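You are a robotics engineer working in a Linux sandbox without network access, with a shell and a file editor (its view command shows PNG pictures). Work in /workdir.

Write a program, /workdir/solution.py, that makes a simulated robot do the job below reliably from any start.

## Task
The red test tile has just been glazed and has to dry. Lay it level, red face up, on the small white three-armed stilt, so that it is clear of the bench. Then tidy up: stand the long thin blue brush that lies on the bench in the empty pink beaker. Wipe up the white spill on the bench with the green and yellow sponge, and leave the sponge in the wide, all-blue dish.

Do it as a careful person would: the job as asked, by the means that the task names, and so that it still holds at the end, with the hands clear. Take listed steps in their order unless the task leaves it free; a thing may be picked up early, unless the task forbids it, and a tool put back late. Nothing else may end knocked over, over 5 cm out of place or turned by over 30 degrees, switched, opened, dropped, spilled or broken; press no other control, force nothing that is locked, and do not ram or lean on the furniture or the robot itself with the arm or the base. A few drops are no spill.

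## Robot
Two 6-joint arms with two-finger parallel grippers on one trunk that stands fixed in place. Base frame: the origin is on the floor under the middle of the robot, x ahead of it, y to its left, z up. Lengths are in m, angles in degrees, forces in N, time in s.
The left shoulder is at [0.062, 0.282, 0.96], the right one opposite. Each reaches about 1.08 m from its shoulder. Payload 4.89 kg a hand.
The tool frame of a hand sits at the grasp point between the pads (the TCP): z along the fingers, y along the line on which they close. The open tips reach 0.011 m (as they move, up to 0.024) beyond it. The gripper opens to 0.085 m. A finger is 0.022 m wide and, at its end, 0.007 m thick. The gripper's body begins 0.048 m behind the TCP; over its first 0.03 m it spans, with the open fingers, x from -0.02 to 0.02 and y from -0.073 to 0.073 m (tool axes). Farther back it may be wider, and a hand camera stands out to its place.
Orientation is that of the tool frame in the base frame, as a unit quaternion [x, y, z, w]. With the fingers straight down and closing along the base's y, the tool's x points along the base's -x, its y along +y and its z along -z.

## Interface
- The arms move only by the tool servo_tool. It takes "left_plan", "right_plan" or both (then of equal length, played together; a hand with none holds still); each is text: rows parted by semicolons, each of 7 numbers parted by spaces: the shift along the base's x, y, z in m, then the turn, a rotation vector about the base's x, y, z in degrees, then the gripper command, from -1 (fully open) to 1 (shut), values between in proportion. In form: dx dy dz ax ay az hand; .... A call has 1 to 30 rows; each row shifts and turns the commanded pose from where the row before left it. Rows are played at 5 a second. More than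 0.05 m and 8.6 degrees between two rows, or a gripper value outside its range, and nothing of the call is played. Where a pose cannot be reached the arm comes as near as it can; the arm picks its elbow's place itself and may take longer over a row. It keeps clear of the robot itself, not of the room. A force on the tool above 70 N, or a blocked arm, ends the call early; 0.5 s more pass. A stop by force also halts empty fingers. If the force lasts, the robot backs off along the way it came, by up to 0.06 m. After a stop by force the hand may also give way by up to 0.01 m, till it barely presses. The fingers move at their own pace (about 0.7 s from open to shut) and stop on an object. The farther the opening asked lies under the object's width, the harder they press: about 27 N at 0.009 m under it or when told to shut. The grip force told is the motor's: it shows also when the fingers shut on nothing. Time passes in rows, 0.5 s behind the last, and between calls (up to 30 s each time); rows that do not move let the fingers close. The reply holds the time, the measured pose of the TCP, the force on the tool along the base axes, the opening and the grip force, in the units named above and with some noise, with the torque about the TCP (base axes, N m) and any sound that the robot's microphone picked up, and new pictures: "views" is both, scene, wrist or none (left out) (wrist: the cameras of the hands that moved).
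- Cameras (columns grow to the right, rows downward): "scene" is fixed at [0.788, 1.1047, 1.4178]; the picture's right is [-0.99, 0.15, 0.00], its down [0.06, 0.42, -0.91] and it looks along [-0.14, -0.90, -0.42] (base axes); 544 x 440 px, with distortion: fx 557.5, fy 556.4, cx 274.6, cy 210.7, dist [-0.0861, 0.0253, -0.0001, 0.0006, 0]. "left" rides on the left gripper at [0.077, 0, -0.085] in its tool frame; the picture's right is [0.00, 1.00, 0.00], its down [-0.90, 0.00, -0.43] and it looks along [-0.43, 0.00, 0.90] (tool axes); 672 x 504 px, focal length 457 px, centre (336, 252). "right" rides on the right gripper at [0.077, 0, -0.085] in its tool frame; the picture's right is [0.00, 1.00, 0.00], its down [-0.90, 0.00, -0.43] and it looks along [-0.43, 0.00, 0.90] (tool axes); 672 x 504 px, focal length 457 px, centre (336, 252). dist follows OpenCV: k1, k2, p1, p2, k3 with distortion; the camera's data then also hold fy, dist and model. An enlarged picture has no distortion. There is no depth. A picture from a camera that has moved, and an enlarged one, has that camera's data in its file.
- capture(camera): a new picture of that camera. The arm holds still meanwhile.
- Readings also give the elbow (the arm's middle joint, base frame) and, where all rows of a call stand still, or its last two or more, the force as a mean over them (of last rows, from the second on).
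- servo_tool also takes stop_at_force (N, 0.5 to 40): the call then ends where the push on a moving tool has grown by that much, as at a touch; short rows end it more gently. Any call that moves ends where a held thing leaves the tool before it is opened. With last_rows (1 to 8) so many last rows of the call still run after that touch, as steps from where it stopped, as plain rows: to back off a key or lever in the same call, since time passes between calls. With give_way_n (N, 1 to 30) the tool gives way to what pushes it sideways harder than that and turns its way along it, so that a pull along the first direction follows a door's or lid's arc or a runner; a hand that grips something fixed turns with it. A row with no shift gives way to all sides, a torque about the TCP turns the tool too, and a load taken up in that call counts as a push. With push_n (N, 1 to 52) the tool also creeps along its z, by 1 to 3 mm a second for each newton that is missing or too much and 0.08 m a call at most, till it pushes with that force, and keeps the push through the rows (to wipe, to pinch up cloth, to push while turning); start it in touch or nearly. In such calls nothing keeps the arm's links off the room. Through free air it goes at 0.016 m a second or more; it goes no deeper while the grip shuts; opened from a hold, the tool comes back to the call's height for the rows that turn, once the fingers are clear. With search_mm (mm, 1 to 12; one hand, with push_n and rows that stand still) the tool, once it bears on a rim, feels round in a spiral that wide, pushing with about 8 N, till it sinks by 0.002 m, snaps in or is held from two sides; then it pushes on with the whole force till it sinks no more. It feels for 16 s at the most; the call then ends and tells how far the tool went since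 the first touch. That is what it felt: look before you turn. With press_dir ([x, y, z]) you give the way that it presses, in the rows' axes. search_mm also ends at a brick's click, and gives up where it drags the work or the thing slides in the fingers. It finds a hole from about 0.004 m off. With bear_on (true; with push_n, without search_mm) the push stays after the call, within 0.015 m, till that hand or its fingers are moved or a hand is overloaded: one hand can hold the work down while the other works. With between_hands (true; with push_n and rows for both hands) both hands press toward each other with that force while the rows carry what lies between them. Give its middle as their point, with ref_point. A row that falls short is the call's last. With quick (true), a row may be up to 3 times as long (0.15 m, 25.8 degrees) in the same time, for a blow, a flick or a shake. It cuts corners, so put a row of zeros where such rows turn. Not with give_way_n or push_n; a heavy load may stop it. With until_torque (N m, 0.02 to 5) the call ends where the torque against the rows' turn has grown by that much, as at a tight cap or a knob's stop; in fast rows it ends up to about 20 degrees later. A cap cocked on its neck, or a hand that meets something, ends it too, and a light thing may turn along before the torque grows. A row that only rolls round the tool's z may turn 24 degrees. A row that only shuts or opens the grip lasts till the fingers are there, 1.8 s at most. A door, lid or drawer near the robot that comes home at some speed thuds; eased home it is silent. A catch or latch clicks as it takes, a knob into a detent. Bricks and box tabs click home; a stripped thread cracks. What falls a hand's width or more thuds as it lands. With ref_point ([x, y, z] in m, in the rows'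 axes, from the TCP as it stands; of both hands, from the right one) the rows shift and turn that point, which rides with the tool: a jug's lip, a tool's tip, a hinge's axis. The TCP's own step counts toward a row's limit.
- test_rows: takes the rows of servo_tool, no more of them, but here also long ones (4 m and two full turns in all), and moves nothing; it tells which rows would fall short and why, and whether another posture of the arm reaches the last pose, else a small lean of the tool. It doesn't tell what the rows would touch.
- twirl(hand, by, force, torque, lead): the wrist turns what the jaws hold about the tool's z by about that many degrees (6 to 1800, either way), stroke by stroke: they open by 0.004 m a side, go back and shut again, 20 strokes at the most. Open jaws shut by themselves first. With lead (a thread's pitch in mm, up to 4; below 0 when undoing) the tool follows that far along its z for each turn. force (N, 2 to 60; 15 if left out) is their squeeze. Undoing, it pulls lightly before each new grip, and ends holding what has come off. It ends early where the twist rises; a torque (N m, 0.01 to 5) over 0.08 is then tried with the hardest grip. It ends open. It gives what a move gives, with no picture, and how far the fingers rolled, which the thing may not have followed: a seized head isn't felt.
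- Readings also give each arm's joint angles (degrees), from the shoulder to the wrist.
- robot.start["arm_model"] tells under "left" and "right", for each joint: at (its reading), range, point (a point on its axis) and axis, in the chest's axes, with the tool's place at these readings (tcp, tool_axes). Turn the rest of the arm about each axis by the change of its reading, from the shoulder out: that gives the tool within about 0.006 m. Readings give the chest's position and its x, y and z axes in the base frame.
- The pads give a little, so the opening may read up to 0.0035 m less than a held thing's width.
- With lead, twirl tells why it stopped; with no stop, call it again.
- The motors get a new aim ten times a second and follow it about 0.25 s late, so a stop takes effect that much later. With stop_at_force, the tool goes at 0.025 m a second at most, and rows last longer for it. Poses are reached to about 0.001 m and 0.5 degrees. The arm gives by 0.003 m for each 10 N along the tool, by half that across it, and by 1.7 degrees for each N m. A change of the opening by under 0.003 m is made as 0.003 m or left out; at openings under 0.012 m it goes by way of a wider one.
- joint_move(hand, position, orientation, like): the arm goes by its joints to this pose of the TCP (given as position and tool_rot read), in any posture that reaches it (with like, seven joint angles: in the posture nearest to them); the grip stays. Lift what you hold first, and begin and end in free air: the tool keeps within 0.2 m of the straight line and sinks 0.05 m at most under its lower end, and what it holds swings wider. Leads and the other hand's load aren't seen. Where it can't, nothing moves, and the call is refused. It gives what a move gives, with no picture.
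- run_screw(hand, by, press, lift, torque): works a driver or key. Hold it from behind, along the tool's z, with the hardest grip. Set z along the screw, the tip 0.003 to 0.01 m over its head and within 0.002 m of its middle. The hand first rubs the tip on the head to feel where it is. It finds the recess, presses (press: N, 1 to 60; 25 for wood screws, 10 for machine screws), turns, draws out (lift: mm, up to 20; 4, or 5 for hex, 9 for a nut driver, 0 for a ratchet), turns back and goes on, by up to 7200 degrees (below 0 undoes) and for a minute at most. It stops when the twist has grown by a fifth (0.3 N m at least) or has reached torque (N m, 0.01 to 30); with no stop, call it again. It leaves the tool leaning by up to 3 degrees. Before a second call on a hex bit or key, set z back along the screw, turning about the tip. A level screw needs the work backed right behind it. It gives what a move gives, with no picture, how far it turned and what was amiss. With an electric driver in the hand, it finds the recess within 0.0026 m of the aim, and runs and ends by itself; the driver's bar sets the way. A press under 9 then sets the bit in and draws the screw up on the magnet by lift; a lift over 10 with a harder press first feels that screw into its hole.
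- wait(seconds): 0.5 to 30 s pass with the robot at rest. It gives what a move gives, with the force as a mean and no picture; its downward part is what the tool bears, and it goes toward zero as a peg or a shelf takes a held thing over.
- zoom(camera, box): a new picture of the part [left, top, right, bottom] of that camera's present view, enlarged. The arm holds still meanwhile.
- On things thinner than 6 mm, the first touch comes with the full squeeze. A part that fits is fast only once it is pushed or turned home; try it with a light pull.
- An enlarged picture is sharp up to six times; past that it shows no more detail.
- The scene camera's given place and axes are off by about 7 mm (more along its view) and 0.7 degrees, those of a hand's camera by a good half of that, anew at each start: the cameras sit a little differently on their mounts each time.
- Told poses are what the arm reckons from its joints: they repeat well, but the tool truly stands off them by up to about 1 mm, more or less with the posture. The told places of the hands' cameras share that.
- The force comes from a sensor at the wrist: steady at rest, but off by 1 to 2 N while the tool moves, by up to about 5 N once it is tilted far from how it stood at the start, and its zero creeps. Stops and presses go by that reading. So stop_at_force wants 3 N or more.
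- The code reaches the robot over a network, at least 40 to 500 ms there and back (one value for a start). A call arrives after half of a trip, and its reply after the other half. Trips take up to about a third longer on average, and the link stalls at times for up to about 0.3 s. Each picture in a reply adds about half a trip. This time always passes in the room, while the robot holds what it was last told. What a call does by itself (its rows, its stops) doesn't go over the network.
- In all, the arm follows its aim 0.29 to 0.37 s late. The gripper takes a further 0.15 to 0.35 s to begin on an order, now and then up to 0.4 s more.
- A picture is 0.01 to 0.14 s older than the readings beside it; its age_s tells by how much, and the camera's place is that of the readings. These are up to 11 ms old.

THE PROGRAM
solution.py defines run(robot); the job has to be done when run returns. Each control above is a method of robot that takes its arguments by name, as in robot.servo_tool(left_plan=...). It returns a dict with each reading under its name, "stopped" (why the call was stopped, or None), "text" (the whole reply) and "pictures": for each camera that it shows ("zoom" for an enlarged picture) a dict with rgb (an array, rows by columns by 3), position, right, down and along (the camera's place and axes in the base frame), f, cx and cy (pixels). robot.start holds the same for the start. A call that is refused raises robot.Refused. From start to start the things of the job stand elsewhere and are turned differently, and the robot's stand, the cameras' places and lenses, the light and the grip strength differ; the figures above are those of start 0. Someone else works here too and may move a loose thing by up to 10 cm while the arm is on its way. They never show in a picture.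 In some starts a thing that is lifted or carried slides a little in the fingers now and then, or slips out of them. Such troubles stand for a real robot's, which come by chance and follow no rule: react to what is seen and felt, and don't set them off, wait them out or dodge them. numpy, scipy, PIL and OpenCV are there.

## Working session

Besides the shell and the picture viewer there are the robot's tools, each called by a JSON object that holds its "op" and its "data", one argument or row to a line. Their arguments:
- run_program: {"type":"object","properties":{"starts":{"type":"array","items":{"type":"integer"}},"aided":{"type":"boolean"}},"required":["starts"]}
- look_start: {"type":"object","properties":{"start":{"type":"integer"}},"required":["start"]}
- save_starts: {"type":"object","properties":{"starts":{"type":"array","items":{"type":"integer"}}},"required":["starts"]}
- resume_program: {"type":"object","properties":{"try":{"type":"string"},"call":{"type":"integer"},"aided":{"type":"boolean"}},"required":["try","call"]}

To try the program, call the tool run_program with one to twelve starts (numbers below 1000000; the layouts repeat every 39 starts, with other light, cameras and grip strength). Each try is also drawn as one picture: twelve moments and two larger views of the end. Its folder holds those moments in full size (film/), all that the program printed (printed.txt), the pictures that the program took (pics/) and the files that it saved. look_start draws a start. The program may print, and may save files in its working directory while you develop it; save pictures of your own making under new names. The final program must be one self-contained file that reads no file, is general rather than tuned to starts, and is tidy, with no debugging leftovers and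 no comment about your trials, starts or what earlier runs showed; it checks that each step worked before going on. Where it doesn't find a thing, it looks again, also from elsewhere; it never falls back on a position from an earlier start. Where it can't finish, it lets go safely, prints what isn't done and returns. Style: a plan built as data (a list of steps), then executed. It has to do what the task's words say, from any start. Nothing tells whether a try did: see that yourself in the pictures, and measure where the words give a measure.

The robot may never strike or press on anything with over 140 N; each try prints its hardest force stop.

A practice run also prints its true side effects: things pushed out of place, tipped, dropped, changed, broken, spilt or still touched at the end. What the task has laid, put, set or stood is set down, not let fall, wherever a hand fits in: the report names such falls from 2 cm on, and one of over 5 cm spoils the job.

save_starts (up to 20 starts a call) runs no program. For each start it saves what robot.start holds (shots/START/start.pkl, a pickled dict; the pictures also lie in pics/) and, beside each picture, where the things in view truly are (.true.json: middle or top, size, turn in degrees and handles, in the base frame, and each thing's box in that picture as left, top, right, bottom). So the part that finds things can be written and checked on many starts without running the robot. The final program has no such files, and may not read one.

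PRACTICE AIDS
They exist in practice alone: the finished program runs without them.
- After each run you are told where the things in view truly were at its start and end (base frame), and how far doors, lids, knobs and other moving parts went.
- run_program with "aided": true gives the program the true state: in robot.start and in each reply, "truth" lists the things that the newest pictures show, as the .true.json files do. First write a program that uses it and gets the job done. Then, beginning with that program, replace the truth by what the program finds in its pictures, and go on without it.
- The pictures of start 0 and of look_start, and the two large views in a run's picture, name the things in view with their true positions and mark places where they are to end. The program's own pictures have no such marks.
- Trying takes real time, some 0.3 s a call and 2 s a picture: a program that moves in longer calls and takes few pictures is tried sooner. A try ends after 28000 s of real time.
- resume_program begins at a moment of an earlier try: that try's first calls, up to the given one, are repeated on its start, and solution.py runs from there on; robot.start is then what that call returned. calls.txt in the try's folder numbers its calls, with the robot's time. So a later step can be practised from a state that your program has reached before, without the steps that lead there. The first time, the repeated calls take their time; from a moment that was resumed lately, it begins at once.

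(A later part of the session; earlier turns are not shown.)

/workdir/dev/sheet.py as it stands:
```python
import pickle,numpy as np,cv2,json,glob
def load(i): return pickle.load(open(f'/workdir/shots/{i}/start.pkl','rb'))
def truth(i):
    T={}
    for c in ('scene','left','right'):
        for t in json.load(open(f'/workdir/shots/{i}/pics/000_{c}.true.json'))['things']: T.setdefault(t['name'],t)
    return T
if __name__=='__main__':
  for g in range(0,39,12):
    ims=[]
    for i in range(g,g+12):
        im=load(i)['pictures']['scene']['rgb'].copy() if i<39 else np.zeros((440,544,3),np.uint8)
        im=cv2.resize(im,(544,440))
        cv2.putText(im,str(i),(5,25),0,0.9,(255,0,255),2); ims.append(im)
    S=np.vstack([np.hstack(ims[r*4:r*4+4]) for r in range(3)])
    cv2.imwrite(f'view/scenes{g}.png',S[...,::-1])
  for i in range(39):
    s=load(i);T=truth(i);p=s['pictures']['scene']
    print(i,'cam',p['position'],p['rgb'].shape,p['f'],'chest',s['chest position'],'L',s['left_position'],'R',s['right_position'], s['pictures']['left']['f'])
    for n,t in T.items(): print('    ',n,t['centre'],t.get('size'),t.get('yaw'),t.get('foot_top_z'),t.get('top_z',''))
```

View /workdir/view/scenes0.png

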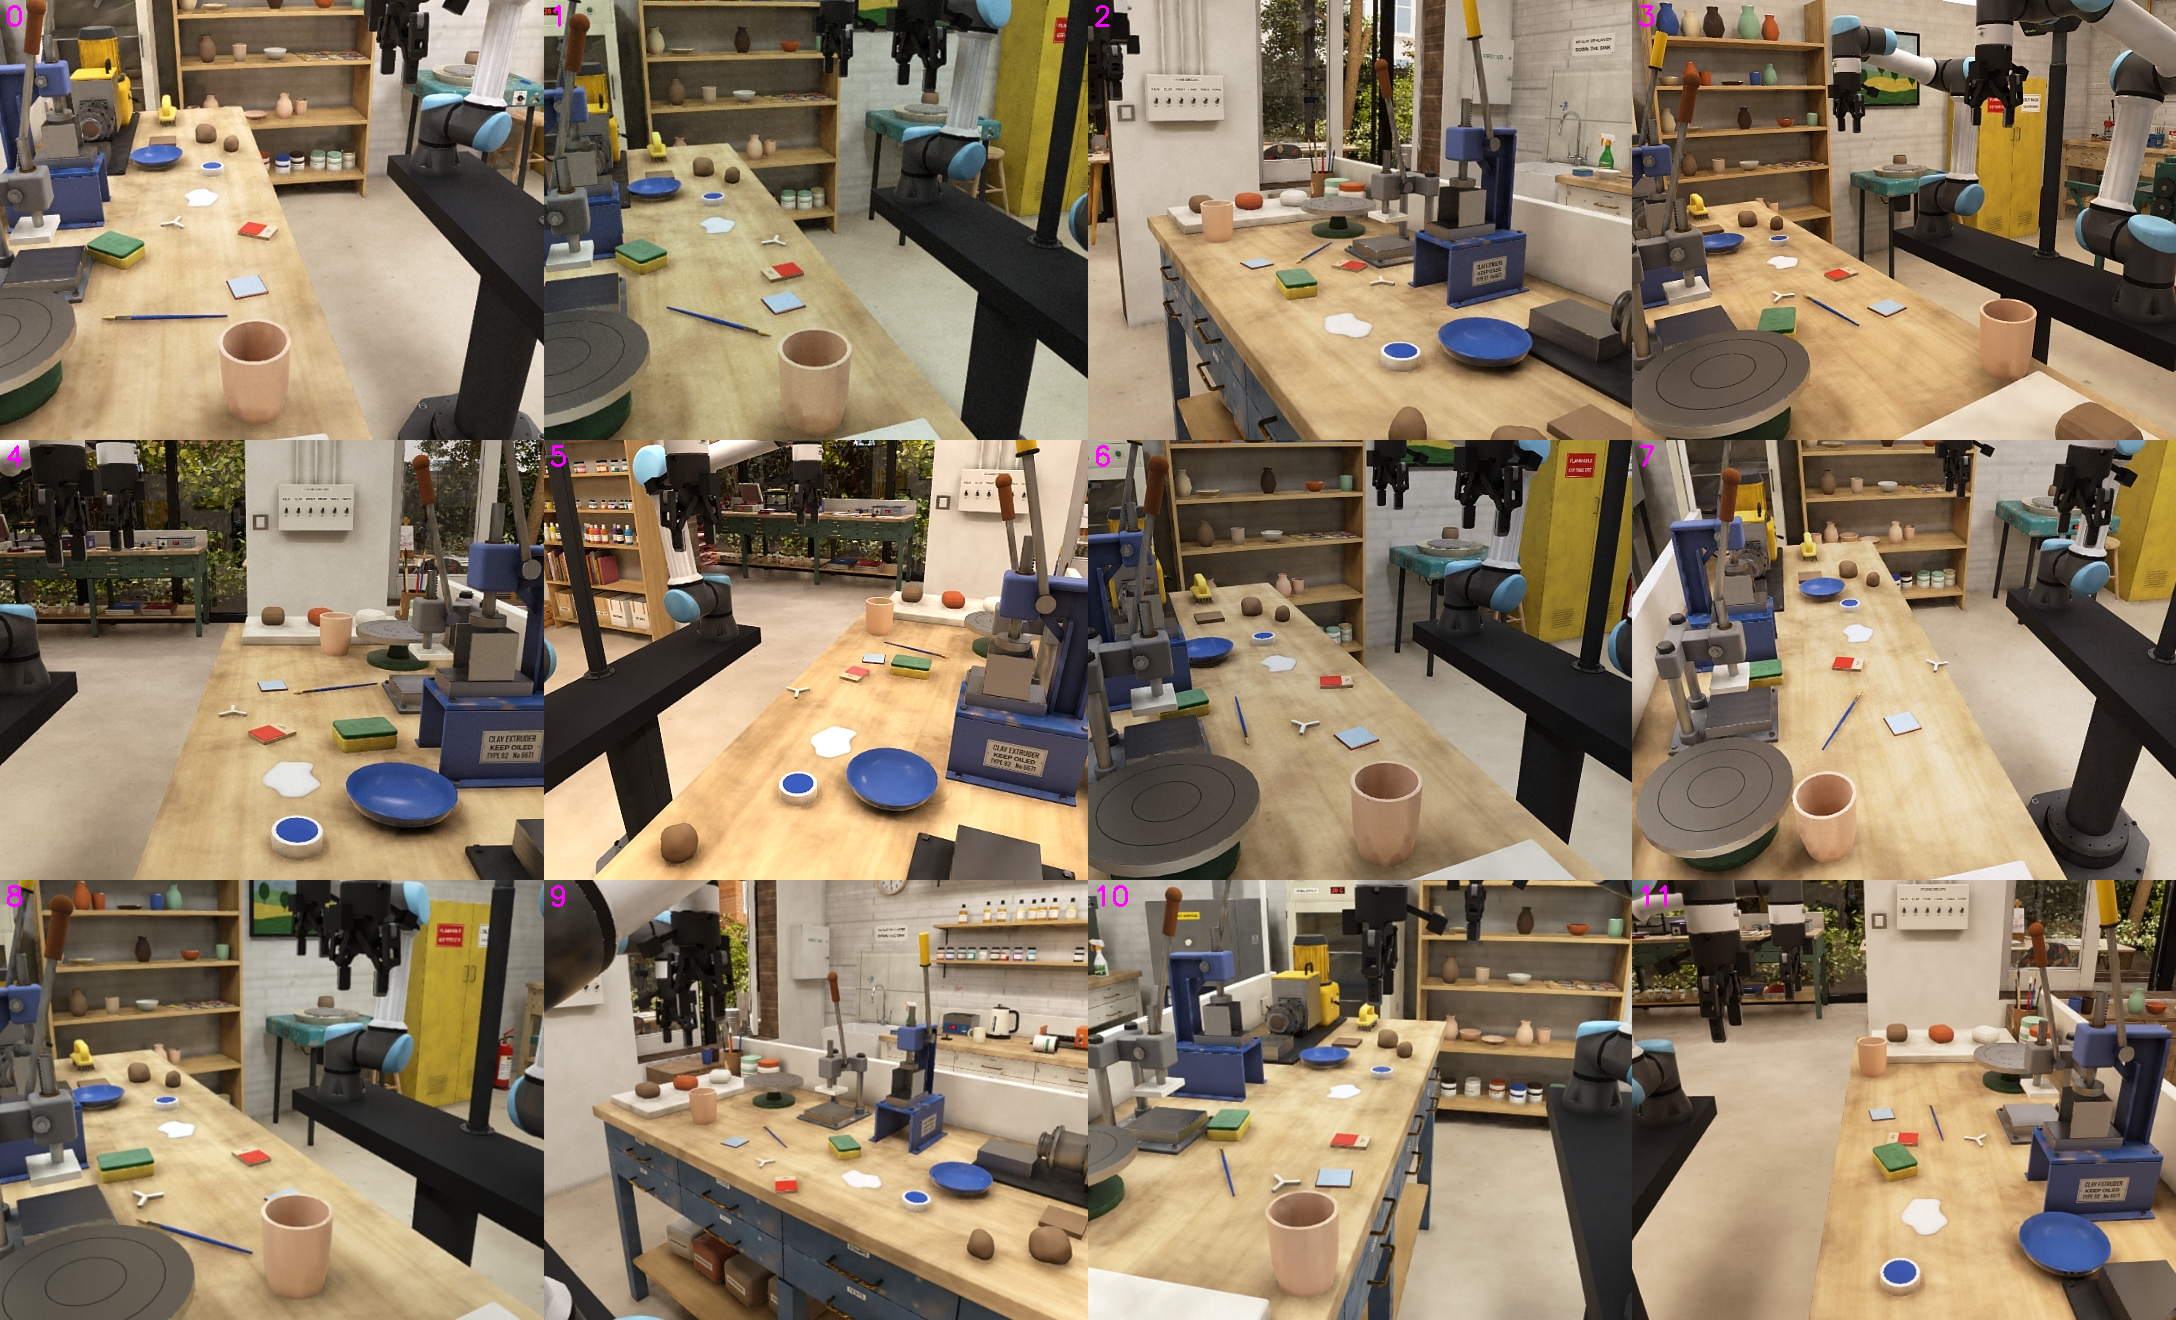

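View /workdir/view/scenes12.png

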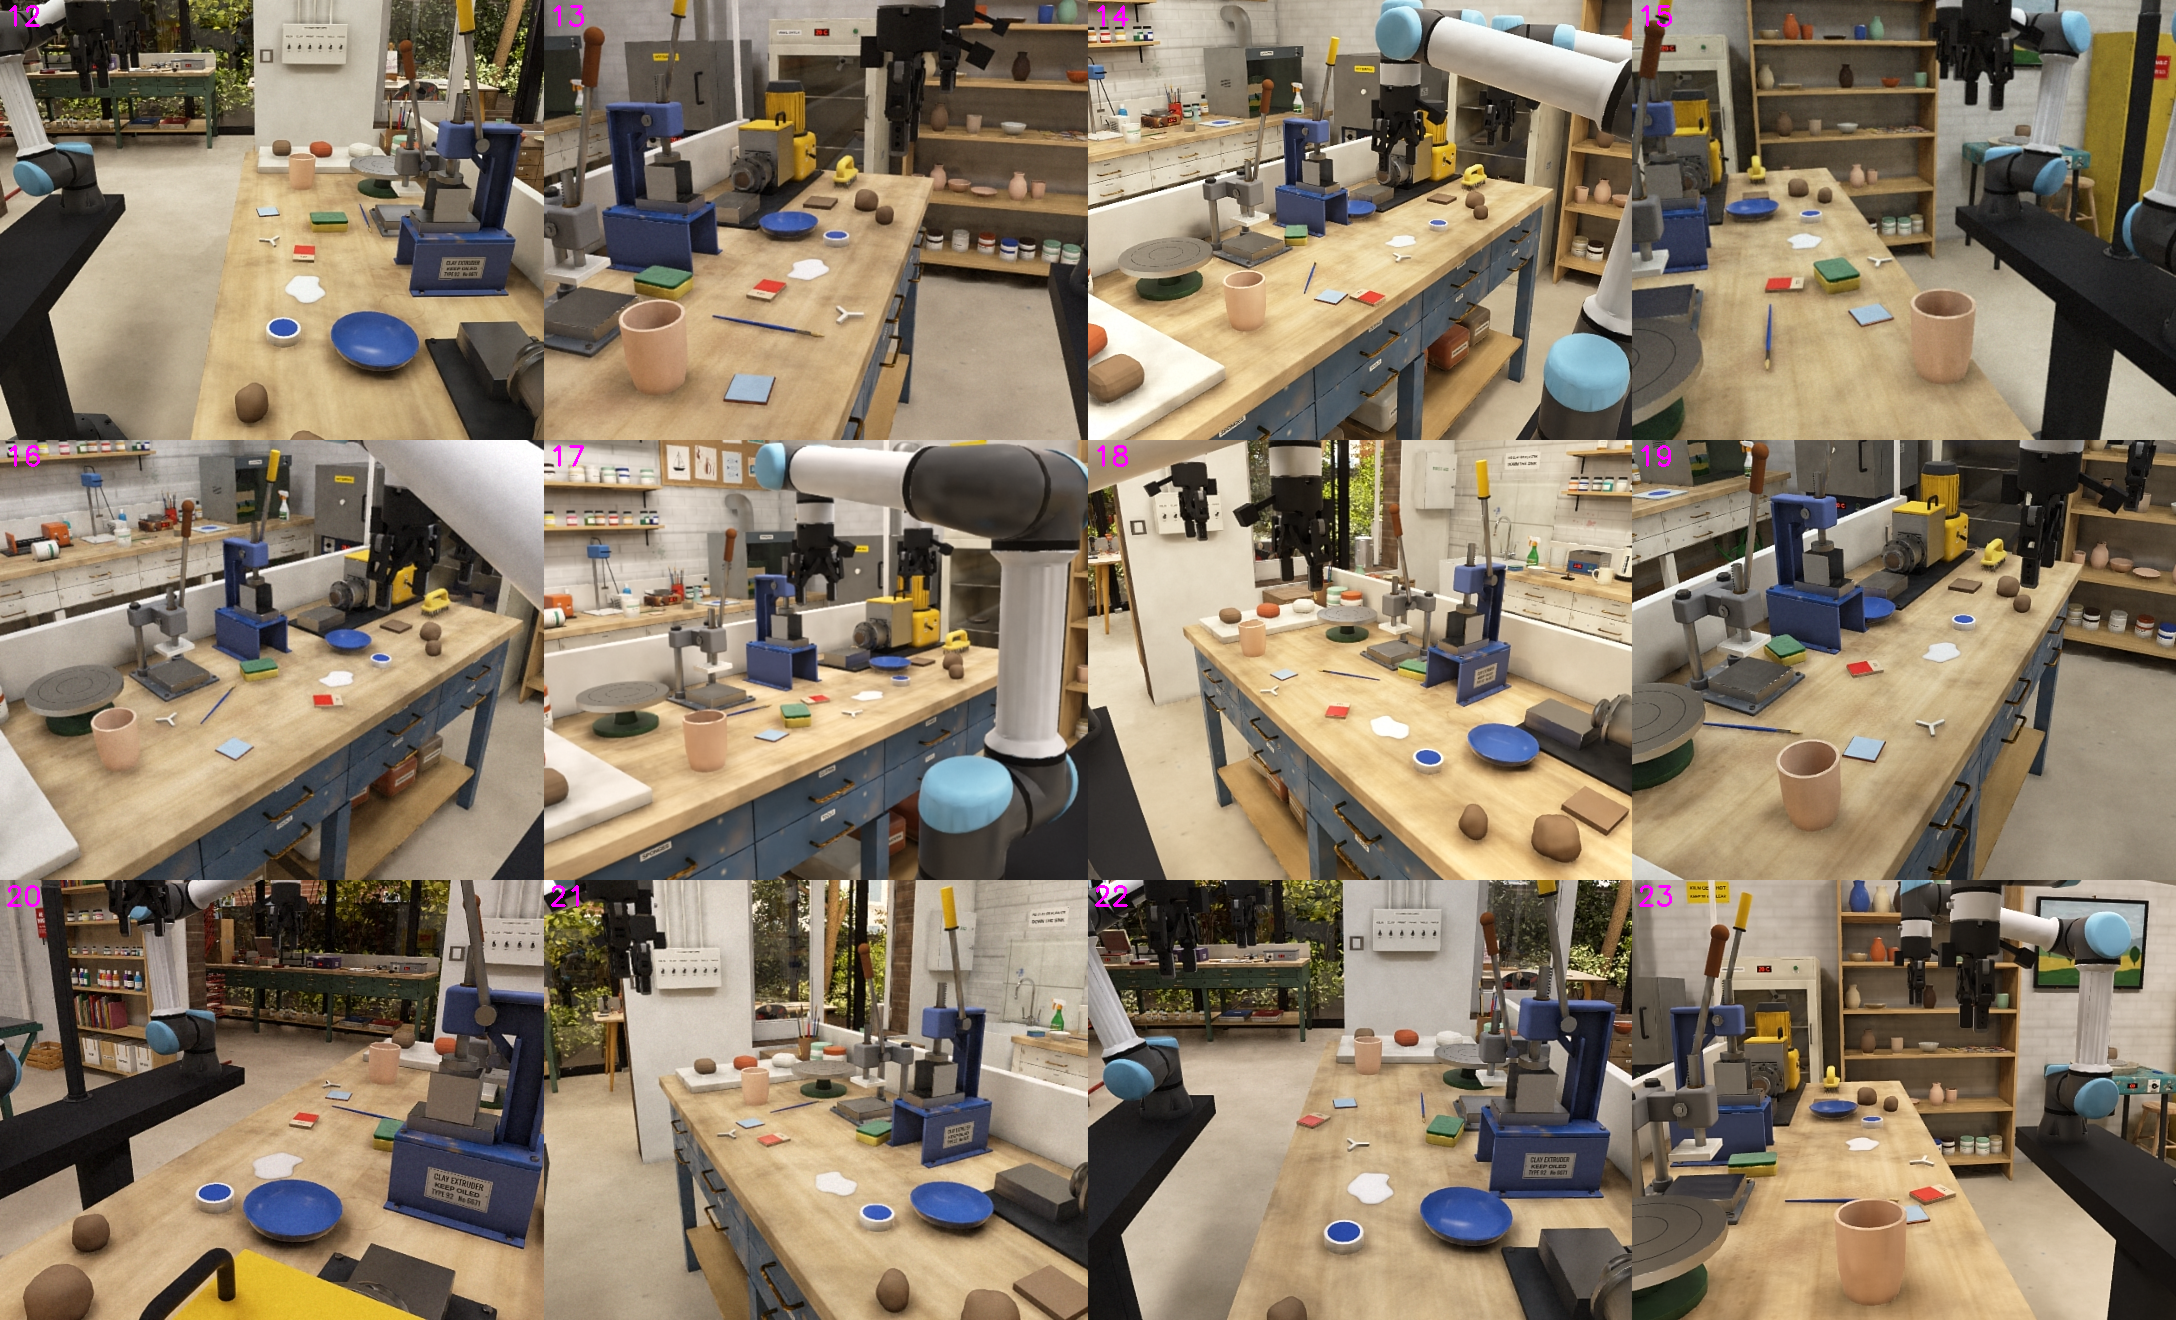

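View /workdir/view/scenes24.png

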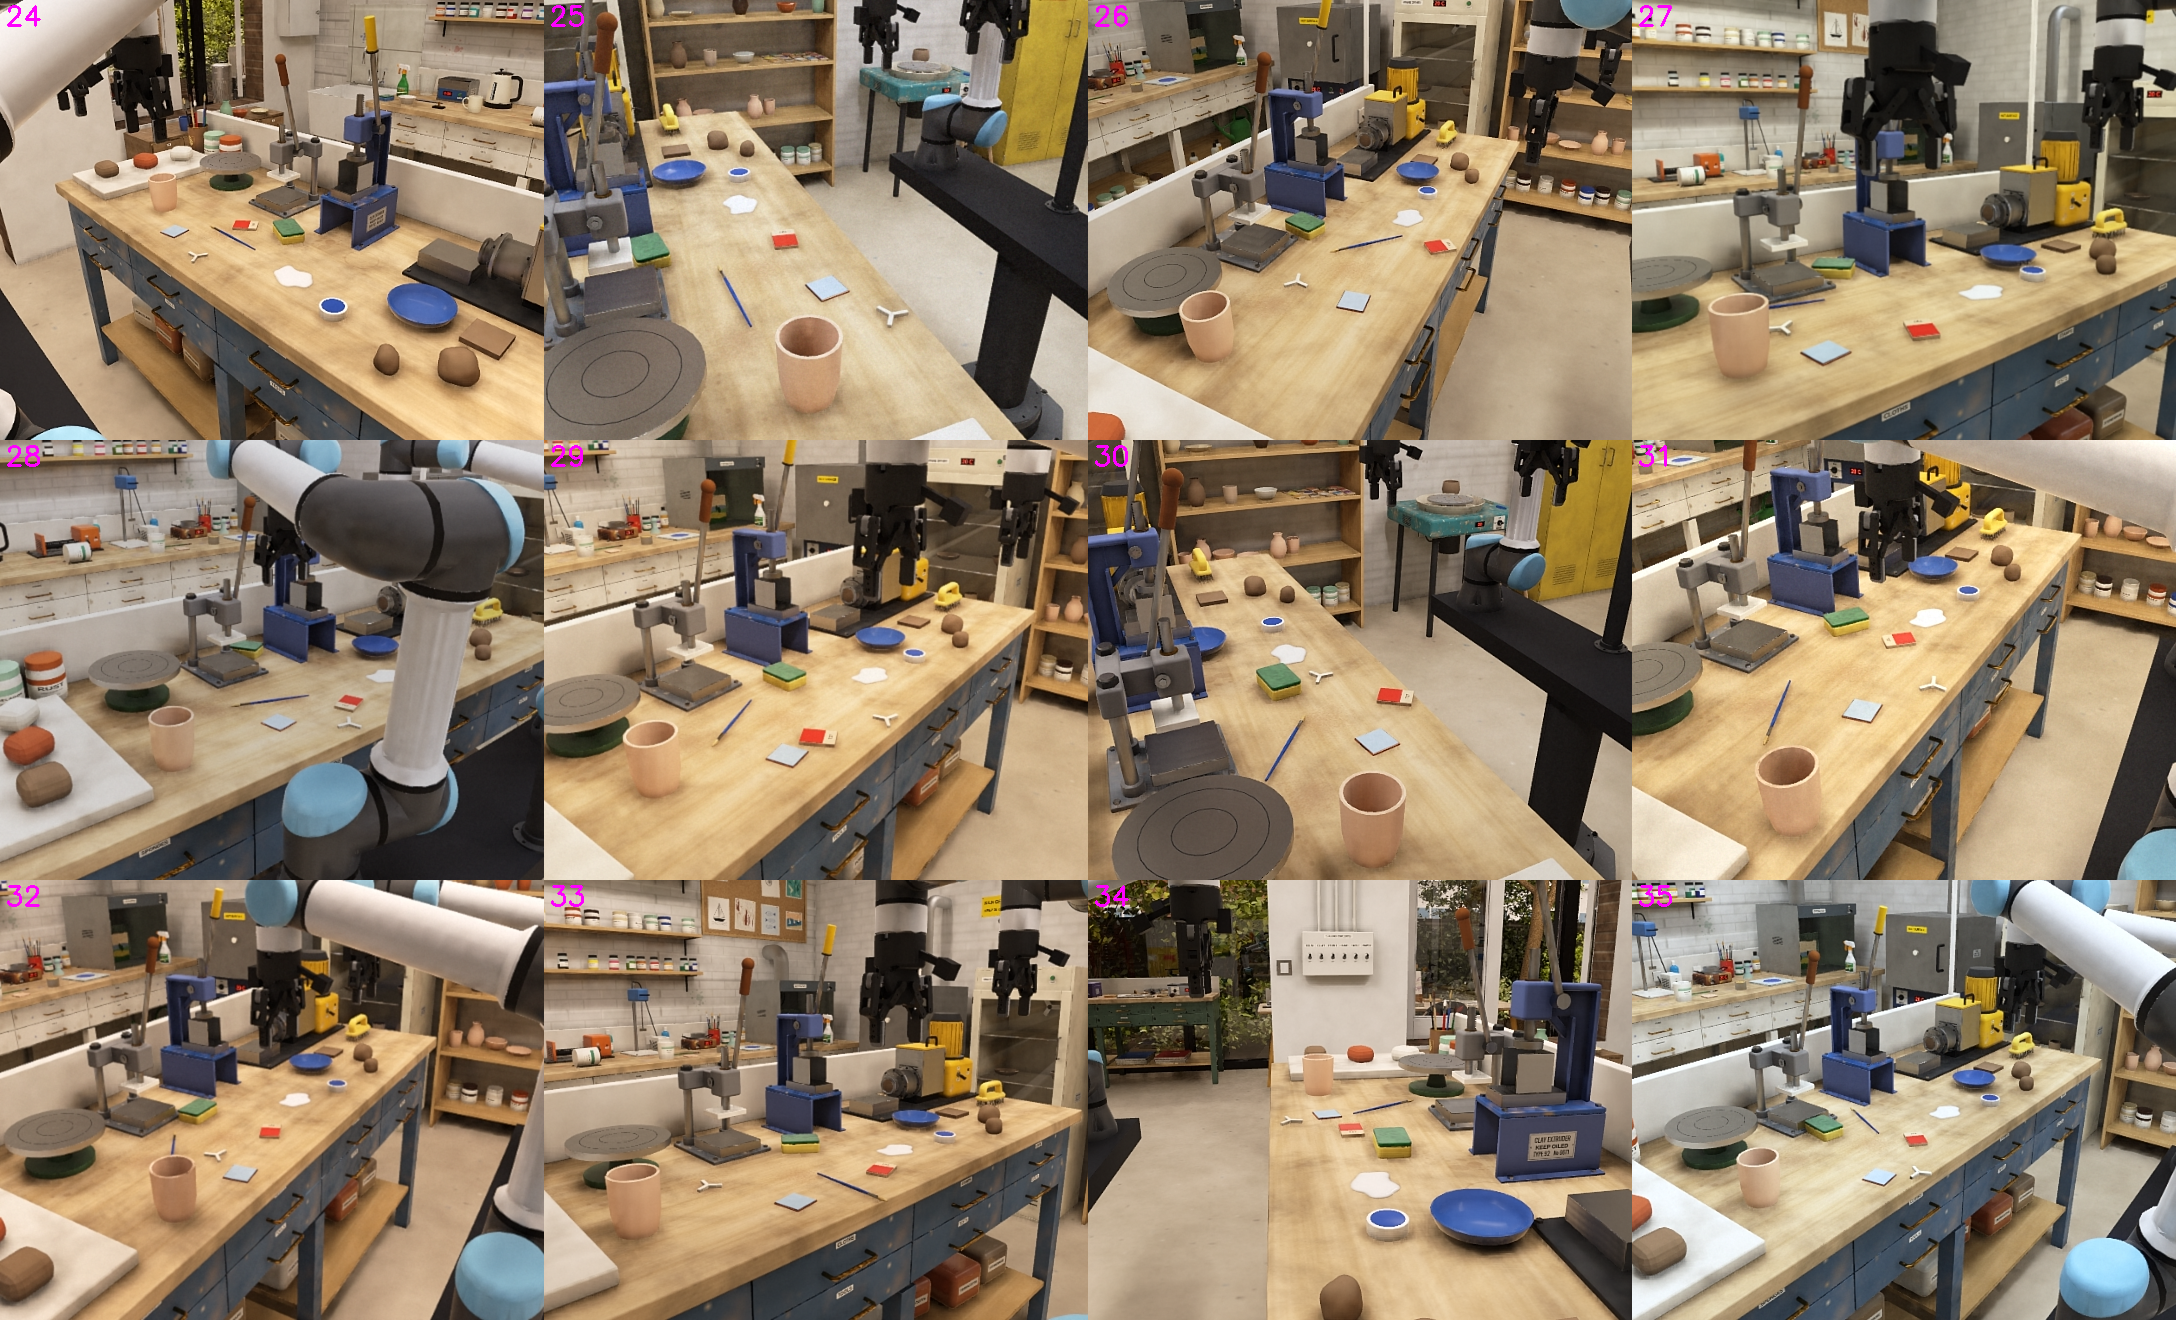

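```bash
cd /workdir; grep -v -E "glaze test|stilt|underglaze|beaker|sponge|stoneware dish|plaque" view/all.txt | cut -c1-90 | grep -B1 "^  " | grep -v "^--" | cut -c1-70; cat shots/28/pics/000_scene.true.json | python3 -c "
import json,sys
for t in json.load(sys.stdin)['things'][7:]: print(t)"
```

```text
17 cam [-0.2575  1.0355  1.3377] (440, 544, 3) 557.5 chest [-0.0001, 0
     tile press lever [0.943, 0.108, 1.233] None None None 
     clay slug [0.58, -0.5, 0.902] [0.045, 0.045, 0.045] -90.0 [0.88, 
     clay extruder ram [0.96, -0.13, 1.156] None None None 
     clay extruder lever [0.951, -0.172, 1.328] None None None 
23 cam [0.7025 0.9802 1.2444] (440, 544, 3) 503.3 chest [0.0, -0.0001,
     clay slug [0.58, -0.5, 0.902] [0.045, 0.045, 0.045] -90.0 [0.88, 
     clay extruder lever [0.951, -0.172, 1.328] None None None 
     tile press lever [0.943, 0.108, 1.233] None None None 
     clay extruder ram [0.96, -0.13, 1.156] None None None 
28 cam [-0.4238  0.9087  1.4778] (440, 544, 3) 557.5 chest [0.0, -0.0,
     tile press lever [0.743, 0.058, 1.233] None None None 
     clay extruder ram [0.76, -0.18, 1.156] None None None 
     tile press ram [0.765, 0.1, 1.009] None None None 
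30 cam [1.0915 0.9588 1.4635] (440, 544, 3) 557.5 chest [-0.0, -0.0001
     clay slug [0.68, -0.5, 0.902] [0.045, 0.045, 0.045] -90.0 [0.88, 
35 cam [-0.0961  1.1097  1.528 ] (440, 544, 3) 557.5 chest [-0.0001, 0
     clay slug [0.63, -0.5, 0.902] [0.045, 0.045, 0.045] -90.0 [0.88, 
36 cam [0.694  1.2166 1.6063] (440, 544, 3) 557.5 chest [-0.0, -0.0001
     clay slug [0.63, -0.55, 0.902] [0.045, 0.045, 0.045] -90.0 [0.88,
37 cam [0.157  0.6865 1.32  ] (440, 544, 3) 527.7 chest [-0.0, 0.0001,
     clay slug [0.63, -0.5, 0.902] [0.045, 0.045, 0.045] -90.0 [0.88, 
{'name': 'clay extruder ram', 'centre': [0.76, -0.18, 1.156], 'moves': 'slides', 'axis': [0.0, 0.0, -1.0], 'now': -0.0, 'shut_open': [0.0, 0.075], 'box': [297, 125, 315, 142]}
{'name': 'powdered enamel plaque', 'centre': [0.45, 0.18, 0.882], 'size': [0.06, 0.06, 0.004], 'yaw': -80.0, 'tilt': 0, 'foot_top_z': [0.88, 0.884], 'box': [260, 274, 297, 292]}
{'name': 'tile press ram', 'centre': [0.765, 0.1, 1.009], 'moves': 'slides', 'axis': [0.0, 0.0, -1.0], 'now': -0.0, 'shut_open': [0.0, 0.06], 'box': [207, 138, 246, 206]}
{'name': 'underglaze pan', 'centre': [0.48, -0.38, 0.89], 'size': [0.06, 0.06, 0.02], 'yaw': -90.0, 'tilt': 0, 'foot_top_z': [0.88, 0.9]}
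```

```bash
cd /workdir; cat > dev/tab.py <<'E'
from sheet import *
for i in range(39):
    T=truth(i); P=np.array(T['powdered enamel plaque']['centre'][:2])
    o=P-[0.45,0.18]
    def r(n): 
        c=np.array(T[n]['centre'][:2]); return '(%.2f,%5.2f)L%.2f R%.2f'%(*(c-o),np.linalg.norm(c-[.06,.42]),np.linalg.norm(c-[.06,-.42]))
    c=np.array(T['sponge']['corners']); e=[c[1]-c[0],c[2]-c[1]]; e=max(e,key=lambda v:np.linalg.norm(v[:2])); 
    print('%2d'%i,'off(%.3f,%.3f)'%tuple(o),'ti',r('glaze test tile')[12:],'st',r('kiln stilt')[12:],'br',r('underglaze brush')[:17],int(T['underglaze brush']['yaw']),'bk',r('bisque beaker')[:17],'sp',r('sponge'),'%d'%(np.degrees(np.arctan2(e[1],e[0]))%180),'di',r('stoneware dish')[:12],r('stoneware dish')[18:])
E
cd dev; python3 tab.py
```

```text
 0 off(0.264,0.100) ti L0.70 R0.79 st L0.87 R0.89 br (0.59, 0.25)L0.80 -7 bk (0.47, 0.46)L0.69 sp (0.68, 0.04)L0.93 R1.05 142 di (0.63,-0.48) R0.83
 1 off(0.233,0.050) ti L0.67 R0.80 st L0.73 R0.70 br (0.57, 0.21)L0.76 137 bk (0.49, 0.47)L0.67 sp (0.67,-0.06)L0.95 R0.94 120 di (0.62,-0.49) R0.79Traceback (most recent call last):
  File "/workdir/dev/tab.py", line 3, in <module>
    T=truth(i); P=np.array(T['powdered enamel plaque']['centre'][:2])
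                           ~^^^^^^^^^^^^^^^^^^^^^^^^^^
KeyError: 'powdered enamel plaque'
```

```bash
cd /workdir/dev; grep -E "plaque|cam" ../view/all.txt | awk '/cam/{printf "\n%s ",$1} /plaque/{printf "%s %s %s",$4,$5,$10}' | paste -sd'|' ; sed -i "s/P=np.array(T\['powdered enamel plaque'\]\['centre'\]\[:2\])/P=np.array(T.get('powdered enamel plaque',{'centre':[.45,.18]})['centre'][:2])/" tab.py; python3 tab.py
```

```text
|0 [0.714, 0.28, -80.0|1 [0.683, 0.23, -80.0|2 |3 [0.652, 0.18, -80.0|4 [0.749, 0.18, -80.0|5 [0.697, 0.23, -80.0|6 [0.697, 0.23, -80.0|7 |8 [0.623, 0.23, -80.0|9 [0.676, 0.18, -80.0|10 [0.58, 0.256, -80.0|11 [0.7, 0.23, -80.0|12 |13 [0.632, 0.23, -80.0|14 [0.665, 0.28, -80.0|15 [0.663, 0.28, -80.0|16 |17 [0.647, 0.23, -80.0|18 |19 [0.705, 0.18, -80.0|20 [0.68, 0.23, -80.0|21 |22 |23 [0.616, 0.23, -80.0|24 |25 |26 |27 [0.689, 0.28, -80.0|28 [0.45, 0.18, -80.0|29 [0.71, 0.23, -80.0|30 |31 [0.612, 0.18, -80.0|32 [0.63, 0.206, -80.0|33 [0.657, 0.18, -80.0|34 |35 |36 [0.668, 0.18, -80.0|37 [0.664, 0.23, -80.0|38 
 0 off(0.264,0.100) ti L0.70 R0.79 st L0.87 R0.89 br (0.59, 0.25)L0.80 -7 bk (0.47, 0.46)L0.69 sp (0.68, 0.04)L0.93 R1.05 142 di (0.63,-0.48) R0.83
 1 off(0.233,0.050) ti L0.67 R0.80 st L0.73 R0.70 br (0.57, 0.21)L0.76 137 bk (0.49, 0.47)L0.67 sp (0.67,-0.06)L0.95 R0.94 120 di (0.62,-0.49) R0.79
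 2 off(0.000,0.000) ti L0.90 R0.95 st L0.97 R0.91 br (0.86, 0.20)L0.83 -141 bk (0.68, 0.44)L0.62 sp (0.72,-0.03)L0.79 R0.77 81 di (0.86,-0.42) R0.80
 3 off(0.202,0.000) ti L0.75 R0.70 st L0.87 R0.86 br (0.55, 0.12)L0.76 -81 bk (0.41, 0.48)L0.56 sp (0.67, 0.15)L0.86 R1.00 65 di (0.64,-0.43) R0.79
 4 off(0.299,0.000) ti L0.85 R0.77 st L0.74 R0.76 br (0.59, 0.16)L0.87 -162 bk (0.62, 0.46)L0.86 sp (0.60,-0.11)L0.99 R0.90 10 di (0.62,-0.30) R0.87
 5 off(0.247,0.050) ti L0.69 R0.82 st L0.69 R0.67 br (0.54, 0.28)L0.74 -14 bk (0.41, 0.39)L0.59 sp (0.56, 0.13)L0.78 R0.96 1 di (0.61,-0.31) R0.82
 6 off(0.247,0.050) ti L0.72 R0.72 st L0.76 R0.91 br (0.62, 0.03)L0.88 85 bk (0.52, 0.45)L0.71 sp (0.72,-0.04)L1.00 R1.01 6 di (0.64,-0.33) R0.84
 7 off(0.000,0.000) ti L0.88 R0.87 st L0.68 R0.73 br (0.86, 0.19)L0.83 -120 bk (0.92, 0.48)L0.86 sp (1.02, 0.01)L1.05 R1.06 2 di (0.85,-0.46) R0.79
 8 off(0.173,0.050) ti L0.66 R0.71 st L0.83 R0.95 br (0.63, 0.21)L0.76 -54 bk (0.55, 0.37)L0.66 sp (0.66,-0.05)L0.88 R0.88 174 di (0.63,-0.49) R0.74
 9 off(0.226,0.000) ti L0.75 R0.61 st L0.70 R0.73 br (0.56, 0.13)L0.78 66 bk (0.50, 0.39)L0.67 sp (0.60,-0.10)L0.93 R0.83 56 di (0.62,-0.42) R0.79
10 off(0.130,0.076) ti L0.61 R0.75 st L0.60 R0.93 br (0.65, 0.19)L0.73 -57 bk (0.41, 0.44)L0.49 sp (0.71, 0.03)L0.84 R0.95 98 di (0.66,-0.47) R0.73
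11 off(0.250,0.050) ti L0.76 R0.86 st L0.92 R0.99 br (0.58, 0.14)L0.80 94 bk (0.42, 0.46)L0.62 sp (0.48,-0.06)L0.80 R0.78 112 di (0.74,-0.33) R0.94
12 off(0.000,0.000) ti L0.88 R0.80 st L0.77 R0.76 br (0.97, 0.14)L0.95 -92 bk (0.81, 0.40)L0.75 sp (0.86, 0.08)L0.87 R0.94 1 di (0.88,-0.42) R0.82
13 off(0.182,0.050) ti L0.81 R0.76 st L0.66 R0.65 br (0.49, 0.02)L0.71 178 bk (0.58, 0.20)L0.72 sp (0.73,-0.05)L0.95 R0.95 174 di (0.61,-0.42) R0.73
14 off(0.215,0.100) ti L0.56 R0.84 st L0.73 R0.73 br (0.56, 0.12)L0.75 -57 bk (0.52, 0.38)L0.68 sp (0.77,-0.04)L0.99 R1.04 130 di (0.77,-0.33) R0.94
15 off(0.213,0.100) ti L0.79 R0.91 st L0.64 R0.71 br (0.62, 0.20)L0.78 86 bk (0.39, 0.36)L0.55 sp (0.48, 0.03)L0.70 R0.84 99 di (0.63,-0.46) R0.78
16 off(0.000,0.000) ti L0.77 R0.70 st L0.82 R1.07 br (0.84, 0.14)L0.83 -63 bk (0.80, 0.43)L0.74 sp (0.90,-0.03)L0.95 R0.92 66 di (0.85,-0.36) R0.79
17 off(0.197,0.050) ti L0.83 R0.80 st L0.68 R0.68 br (0.64, 0.12)L0.81 -99 bk (0.43, 0.38)L0.57 sp (0.48, 0.07)L0.69 R0.82 144 di (0.61,-0.51) R0.75
18 off(0.000,0.000) ti L0.70 R0.71 st L0.53 R0.79 br (0.76, 0.17)L0.75 123 bk (0.62, 0.50)L0.56 sp (0.93, 0.06)L0.94 R0.99 110 di (0.80,-0.34) R0.74
19 off(0.255,0.000) ti L0.92 R0.86 st L0.67 R0.74 br (0.67, 0.22)L0.88 -162 bk (0.44, 0.35)L0.64 sp (0.78,-0.04)L1.08 R1.05 152 di (0.73,-0.33) R0.92
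20 off(0.230,0.050) ti L0.73 R0.77 st L0.59 R0.92 br (0.57, 0.09)L0.79 -3 bk (0.50, 0.37)L0.68 sp (0.65,-0.02)L0.91 R0.94 97 di (0.60,-0.36) R0.78
21 off(0.000,0.000) ti L0.72 R0.82 st L0.60 R0.81 br (0.87, 0.31)L0.82 10 bk (0.77, 0.41)L0.71 sp (0.94,-0.01)L0.98 R0.97 19 di (0.85,-0.37) R0.79
22 off(0.000,0.000) ti L0.54 R0.76 st L0.70 R0.74 br (0.81, 0.26)L0.77 -94 bk (0.67, 0.56)L0.62 sp (0.84, 0.09)L0.85 R0.93 67 di (0.83,-0.24) R0.79
23 off(0.166,0.050) ti L0.57 R0.76 st L0.67 R0.64 br (0.56, 0.11)L0.71 175 bk (0.52, 0.38)L0.63 sp (0.74,-0.06)L0.95 R0.94 5 di (0.59,-0.51) R0.69
24 off(0.000,0.000) ti L0.78 R0.89 st L0.62 R0.69 br (0.70, 0.09)L0.72 90 bk (0.68, 0.40)L0.62 sp (0.82,-0.02)L0.88 R0.86 63 di (0.77,-0.46) R0.71
25 off(0.000,0.000) ti L0.77 R0.81 st L0.59 R0.96 br (0.88, 0.19)L0.85 -86 bk (0.83, 0.45)L0.77 sp (1.01, 0.01)L1.03 R1.04 99 di (0.90,-0.38) R0.84
26 off(0.000,0.000) ti L0.76 R0.69 st L0.86 R1.05 br (0.82, 0.01)L0.86 49 bk (0.92, 0.47)L0.86 sp (1.00, 0.02)L1.02 R1.04 165 di (0.85,-0.45) R0.79
27 off(0.239,0.100) ti L0.68 R0.80 st L0.76 R1.04 br (0.68, 0.17)L0.87 75 bk (0.49, 0.30)L0.67 sp (0.79,-0.03)L1.03 R1.09 48 di (0.59,-0.43) R0.78
28 off(0.000,0.000) ti L0.56 R0.54 st L0.45 R0.57 br (0.55, 0.12)L0.57 69 bk (0.45, 0.45)L0.39 sp (0.85,-0.02)L0.91 R0.89 30 di (0.62,-0.34) R0.57
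29 off(0.260,0.050) ti L0.69 R0.86 st L0.70 R0.71 br (0.62, 0.15)L0.85 112 bk (0.57, 0.38)L0.77 sp (0.66,-0.06)L0.97 R0.96 172 di (0.61,-0.42) R0.81
30 off(0.000,0.000) ti L0.66 R0.79 st L0.84 R0.79 br (0.89, 0.18)L0.87 -128 bk (0.86, 0.45)L0.80 sp (0.85,-0.03)L0.90 R0.88 97 di (0.97,-0.28) R0.92
31 off(0.162,0.000) ti L0.80 R0.71 st L0.60 R0.67 br (0.59, 0.26)L0.71 116 bk (0.39, 0.45)L0.50 sp (0.67,-0.09)L0.92 R0.84 57 di (0.63,-0.48) R0.74
32 off(0.180,0.026) ti L0.75 R0.75 st L0.70 R0.88 br (0.65, 0.17)L0.80 -53 bk (0.48, 0.36)L0.60 sp (0.72,-0.02)L0.93 R0.94 91 di (0.63,-0.51) R0.76
33 off(0.207,0.000) ti L0.77 R0.69 st L0.79 R1.03 br (0.43, 0.05)L0.69 178 bk (0.55, 0.45)L0.69 sp (0.69,-0.04)L0.96 R0.92 53 di (0.63,-0.46) R0.78
34 off(0.000,0.000) ti L0.74 R0.84 st L0.58 R0.82 br (0.84, 0.27)L0.79 29 bk (0.69, 0.45)L0.63 sp (0.79,-0.02)L0.85 R0.83 86 di (0.85,-0.35) R0.79
35 off(0.000,0.000) ti L0.73 R0.77 st L0.56 R0.79 br (0.87, 0.03)L0.90 -25 bk (0.77, 0.48)L0.71 sp (0.90, 0.16)L0.88 R1.02 170 di (0.79,-0.42) R0.73
36 off(0.218,0.000) ti L0.80 R0.72 st L0.81 R0.85 br (0.63,-0.07)L0.93 79 bk (0.45, 0.36)L0.61 sp (0.67, 0.10)L0.88 R0.97 86 di (0.63,-0.41) R0.78
37 off(0.214,0.050) ti L0.75 R0.91 st L0.73 R0.80 br (0.64,-0.05)L0.90 -78 bk (0.46, 0.28)L0.62 sp (0.82,-0.04)L1.05 R1.06 23 di (0.54,-0.51) R0.69
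38 off(0.000,0.000) ti L0.63 R0.73 st L0.73 R0.92 br (0.87, 0.34)L0.81 -124 bk (0.74, 0.33)L0.68 sp (0.97, 0.01)L1.00 R1.01 100 di (0.85,-0.46) R0.79
```

```bash
cd /workdir; cat > dev/base.py <<'E'
import numpy as np, pickle
from scipy.spatial.transform import Rotation as Rot, Slerp
CAM_AT=np.array([0.077,0,-0.085])
a=np.radians(25.4)
CAM_AX=np.array([[0,1,0],[-np.cos(a),0,-np.sin(a)],[-np.sin(a),0,np.cos(a)]]).T
def unit(v): v=np.asarray(v,float); return v/np.linalg.norm(v)
def look(eye,target,down=(1,0,0.3)):
    al=unit(np.subtract(target,eye)); r=unit(np.cross(down,al)); d=np.cross(al,r)
    R=np.column_stack([r,d,al])@CAM_AX.T
    return np.asarray(eye)-R@CAM_AT,R
class B:
    def __init__(s,robot): s.r=robot; s.last=robot.start; s.g={'left':-1,'right':-1}; s.shots=[]
    def pose(s,h): return np.array(s.last[h+'_position']),Rot.from_quat(s.last[h+'_tool_rot']).as_matrix()
    def go(s,h,p,R,g=None,step=0.04,ang=7,**k):
        if g is not None: s.g[h]=g
        p0,R0=s.pose(h); w=np.degrees(Rot.from_matrix(R@R0.T).as_rotvec()); d=np.asarray(p)-p0
        n=int(max(1,np.ceil(np.linalg.norm(d)/step),np.ceil(np.linalg.norm(w)/ang)))
        row=' '.join('%.5f'%v for v in [*(d/n),*(w/n),s.g[h]])
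        while n>0:
            s.last=s.r.servo_tool(**{h+'_plan':';'.join([row]*min(n,30))},**k); n-=30
            if s.last['stopped']: print('stopped',s.last['stopped']); break
        return s.last
    def cap(s,c):
        r=s.r.capture(camera=c); p=r['pictures'][c]; s.shots.append((c,p,{k:v for k,v in r.items() if k!='pictures'})); return p
    def save(s): pickle.dump(s.shots,open('shots.pkl','wb'))
E
cat dev/base.py > solution.py; cat >> solution.py <<'E'
def run(robot):
    b=B(robot)
    DOWN=np.diag([-1.,1,-1])
    for h,views in (('left',[((.42,.3,1.35),(.55,.3,.88)),((.45,.35,1.15),(.78,.1,1.05)),((.42,.1,1.12),(.78,.1,1.05)),((.42,.1,1.4),(.78,.05,1.25)),((.62,.42,1.25),(.78,.1,1.1)),((.72,.42,1.3),(.8,.2,.9)),((.5,0,1.5),(.78,0,.9)),((.42,.4,1.35),(.55,.4,.88))]),
                    ('right',[((.42,-.3,1.35),(.55,-.3,.88)),((.42,-.04,1.12),(.78,-.04,1.05)),((.42,-.18,1.12),(.78,-.18,1.05)),((.42,-.15,1.4),(.78,-.15,1.3)),((.6,-.5,1.25),(.78,-.18,1.15)),((.72,-.5,1.35),(.78,-.3,.95)),((.42,-.4,1.35),(.55,-.4,.88))])):
        for e,t in views:
            al=unit(np.subtract(t,e)); hz=unit([al[0],al[1],0])
            p,R=look(e,t,hz+[0,0,1])
            r=b.go(h,p,R); print(h,p.round(4),r[h+'_position'],r[h+'_joint angles'],r['clock'],r[h+'_contact_force'])
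            b.cap(h)
        b.cap('scene')
    print(r['text'])
    b.save()
E
```

```text
(no output)
```

{"op": "run_program", "data": {
  "starts": [28],
  "aided": true
}}

```text
start 28: the program ran to its end; ended at 44 s after 32 calls; force stops 0; side effects: clay sponge was laid on the spill, not wiped over it; picture: runs/004_start28/film.png
truly, at the start (base frame, m): glaze test tile middle [0.415, -0.012, 0.884], turned -159.0 degrees; kiln stilt middle [0.344, 0.071, 0.884], turned 77.0 degrees; underglaze brush middle [0.548, 0.124, 0.884], turned 69.0 degrees; bisque beaker middle [0.452, 0.448, 0.932], turned 86.0 degrees; sponge middle [0.852, -0.023, 0.896]; stoneware dish middle [0.62, -0.34, 0.895], turned 5.0 degrees; tile press lever middle [0.743, 0.058, 1.233], turned to -0.0 degrees (shut 0.0, open 70.0); clay extruder ram middle [0.76, -0.18, 1.156], slid to -0.0 (shut 0.0, open 0.075); powdered enamel plaque middle [0.45, 0.18, 0.882], turned -80.0 degrees; tile press ram middle [0.765, 0.1, 1.009], slid to -0.0 (shut 0.0, open 0.06); underglaze pan middle [0.48, -0.38, 0.89], turned -90.0 degrees
truly, at the end (base frame, m): glaze test tile middle [0.415, -0.012, 0.884], turned -159.0 degrees; kiln stilt middle [0.344, 0.071, 0.884], turned 77.0 degrees; underglaze brush middle [0.548, 0.124, 0.884], turned 69.0 degrees; bisque beaker middle [0.452, 0.448, 0.932], turned 86.0 degrees; sponge middle [0.852, -0.023, 0.896]; stoneware dish middle [0.62, -0.34, 0.895], turned 5.0 degrees; clay extruder lever middle [0.751, -0.222, 1.328], turned to -0.0 degrees (shut 0.0, open 70.0); underglaze pan middle [0.48, -0.38, 0.89], turned -90.0 degrees; clay extruder ram middle [0.76, -0.18, 1.156], slid to -0.0 (shut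 0.0, open 0.075); clay slug middle [0.38, -0.55, 0.902], turned -90.0 degrees; banding wheel top middle [0.77, 0.37, 0.96], turned to -0.0 degrees (shut 0.0, open 360.0); clay scrap middle [0.45, -0.65, 0.907], turned -90.0 degrees; tile press lever middle [0.743, 0.058, 1.233], turned to -0.0 degrees (shut 0.0, open 70.0); powdered enamel plaque middle [0.45, 0.18, 0.882], turned -80.0 degrees; stoneware clay lump middle [0.45, 0.7, 0.934]; terracotta clay lump middle [0.6, 0.68, 0.934]
truly, parts that move: tile press lever turns from 0 (shut) to 70 (open) degrees: -0 at the start, -0 to -0 on the way, -0 at the end; clay extruder ram slides from 0 (shut) to 75 (open) mm: -0 at the start, -0 to -0 on the way, -0 at the end; tile press ram slides from 0 (shut) to 60 (open) mm: -0 at the start, -0 to -0 on the way, -0 at the end; banding wheel top turns from 0 (shut) to 360 (open) degrees: -0 at the start, -0 to -0 on the way, -0 at the end; clay bench cloths drawer slides from 0 (shut) to 317 (open) mm: 0 at the start, 0 to 0 on the way, 0 at the end; clay extruder lever turns from 0 (shut) to 70 (open) degrees: -0 at the start, -0 to -0 on the way, -0 at the end; clay bench stamps drawer slides from 0 (shut) to 317 (open) mm: 0 at the start, 0 to 0 on the way, 0 at the end
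0.5423, 0.2806, 1.1561] [-19.0, -21.5, 0.0, 126.8, 140.0, 50.1, -43.1] 5.0 [1.2, -0.1, -1.0]
left [0.5341 0.1    1.1315] [0.5343, 0.1, 1.1313] [30.4, -1.0, 0.0, 119.2, 167.6, 113.9, 19.5] 8.2 [0.2, 0.9, -1.3]
left [0.533  0.0843 1.3887] [0.5328, 0.0851, 1.3891] [27.6, -3.8, 0.0, 76.2, 112.9, 103.5, 14.7] 10.9 [1.3, 0.6, -1.9]
left [0.671  0.318  1.2381] [0.6713, 0.3168, 1.2384] [-18.7, 4.5, 0.0, 82.1, 93.5, 48.6, -79.5] 14.5 [1.8, -0.2, -0.9]
left [0.7487 0.341  1.2219] [0.7481, 0.3406, 1.2218] [-6.2, 28.0, 0.0, 43.3, 72.3, 85.4, -76.5] 17.1 [-0.3, -0.2, -0.4]
left [0.5764 0.     1.4145] [0.638, 0.1234, 1.3438] [14.8, 39.5, 0.0, 1.7, 42.7, 88.8, -10.6] 20.0 [-0.4, 0.2, -0.3]
left [0.4812 0.4    1.253 ] [0.4824, 0.4007, 1.2523] [-14.4, -3.4, 0.0, 75.1, 61.9, 92.4, -14.1] 24.0 [-1.0, 0.2, 1.4]
right [ 0.4812 -0.3     1.253 ] [0.4805, -0.3001, 1.2531] [-1.9, -1.6, 0.0, 73.2, 61.6, 90.1, -1.9] 26.3 [-0.2, -0.1, -0.1]
right [ 0.5341 -0.04    1.1315] [0.535, -0.0402, 1.1316] [37.2, 5.1, 0.0, 112.3, 164.2, 119.5, 24.8] 29.4 [1.3, 0.1, 2.5]
right [ 0.5341 -0.18    1.1315] [0.5343, -0.1797, 1.1314] [19.4, -8.7, 0.0, 126.9, 170.4, 105.5, 11.5] 31.5 [1.1, 0.6, 2.1]
right [ 0.5347 -0.15    1.4025] [0.5346, -0.1506, 1.4021] [23.1, -9.6, 0.0, 83.4, 120.3, 107.4, 15.6] 34.0 [0.6, -0.2, 1.7]
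right [ 0.6562 -0.4001  1.2531] [0.6561, -0.3995, 1.2533] [-30.4, 2.4, 0.0, 83.6, 84.4, 40.2, -92.1] 37.0 [0.4, -0.1, 3.2]
right [ 0.743  -0.4232  1.268 ] [0.7436, -0.4232, 1.267] [-12.2, 31.7, 0.0, 29.7, 61.6, 88.2, -85.3] 39.9 [0.5, -0.3, -0.4]
right [ 0.4812 -0.4     1.253 ] [0.4806, -0.4006, 1.2529] [-14.4, -3.5, 0.0, 75.1, 61.7, 92.4, -14.3] 43.4 [-0.2, -0.2, 0.2]
clock: 43.4
left_position: [0.4822, 0.4007, 1.2524]
left_tool_rot: [0.0, 0.996, -0.001, -0.087]
left_contact_force: [-1.3, -0.1, 0.8]
left_wrist_torque: [0.02, -0.21, -0.02]
left_grip_width: 0.0851
left_finger_force: 0.0
left_joint angles: [-14.4, -3.4, 0.0, 75.1, 61.9, 92.4, -14.1]
left_elbow: [0.037, 0.4069, 1.384]
right_position: [0.4806, -0.4006, 1.2529]
right_tool_rot: [-0.001, 0.996, 0.001, -0.089]
right_contact_force: [-0.2, -0.2, 0.2]
right_wrist_torque: [0.05, -0.04, -0.02]
right_grip_width: 0.0851
right_finger_force: 0.1
right_joint angles: [-14.4, -3.5, 0.0, 75.1, 61.7, 92.4, -14.3]
right_elbow: [0.0359, -0.4071, 1.384]
right joints allow a turn about the tool's z of: [190.0, -160.0]
chest position: [-0.0002, 0.0001, 0.9599]
chest axes: [[1.0, -0.0001, 0.0002], [0.0001, 1.0, -0.0001], [-0.0002, 0.0001, 1.0]]
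```

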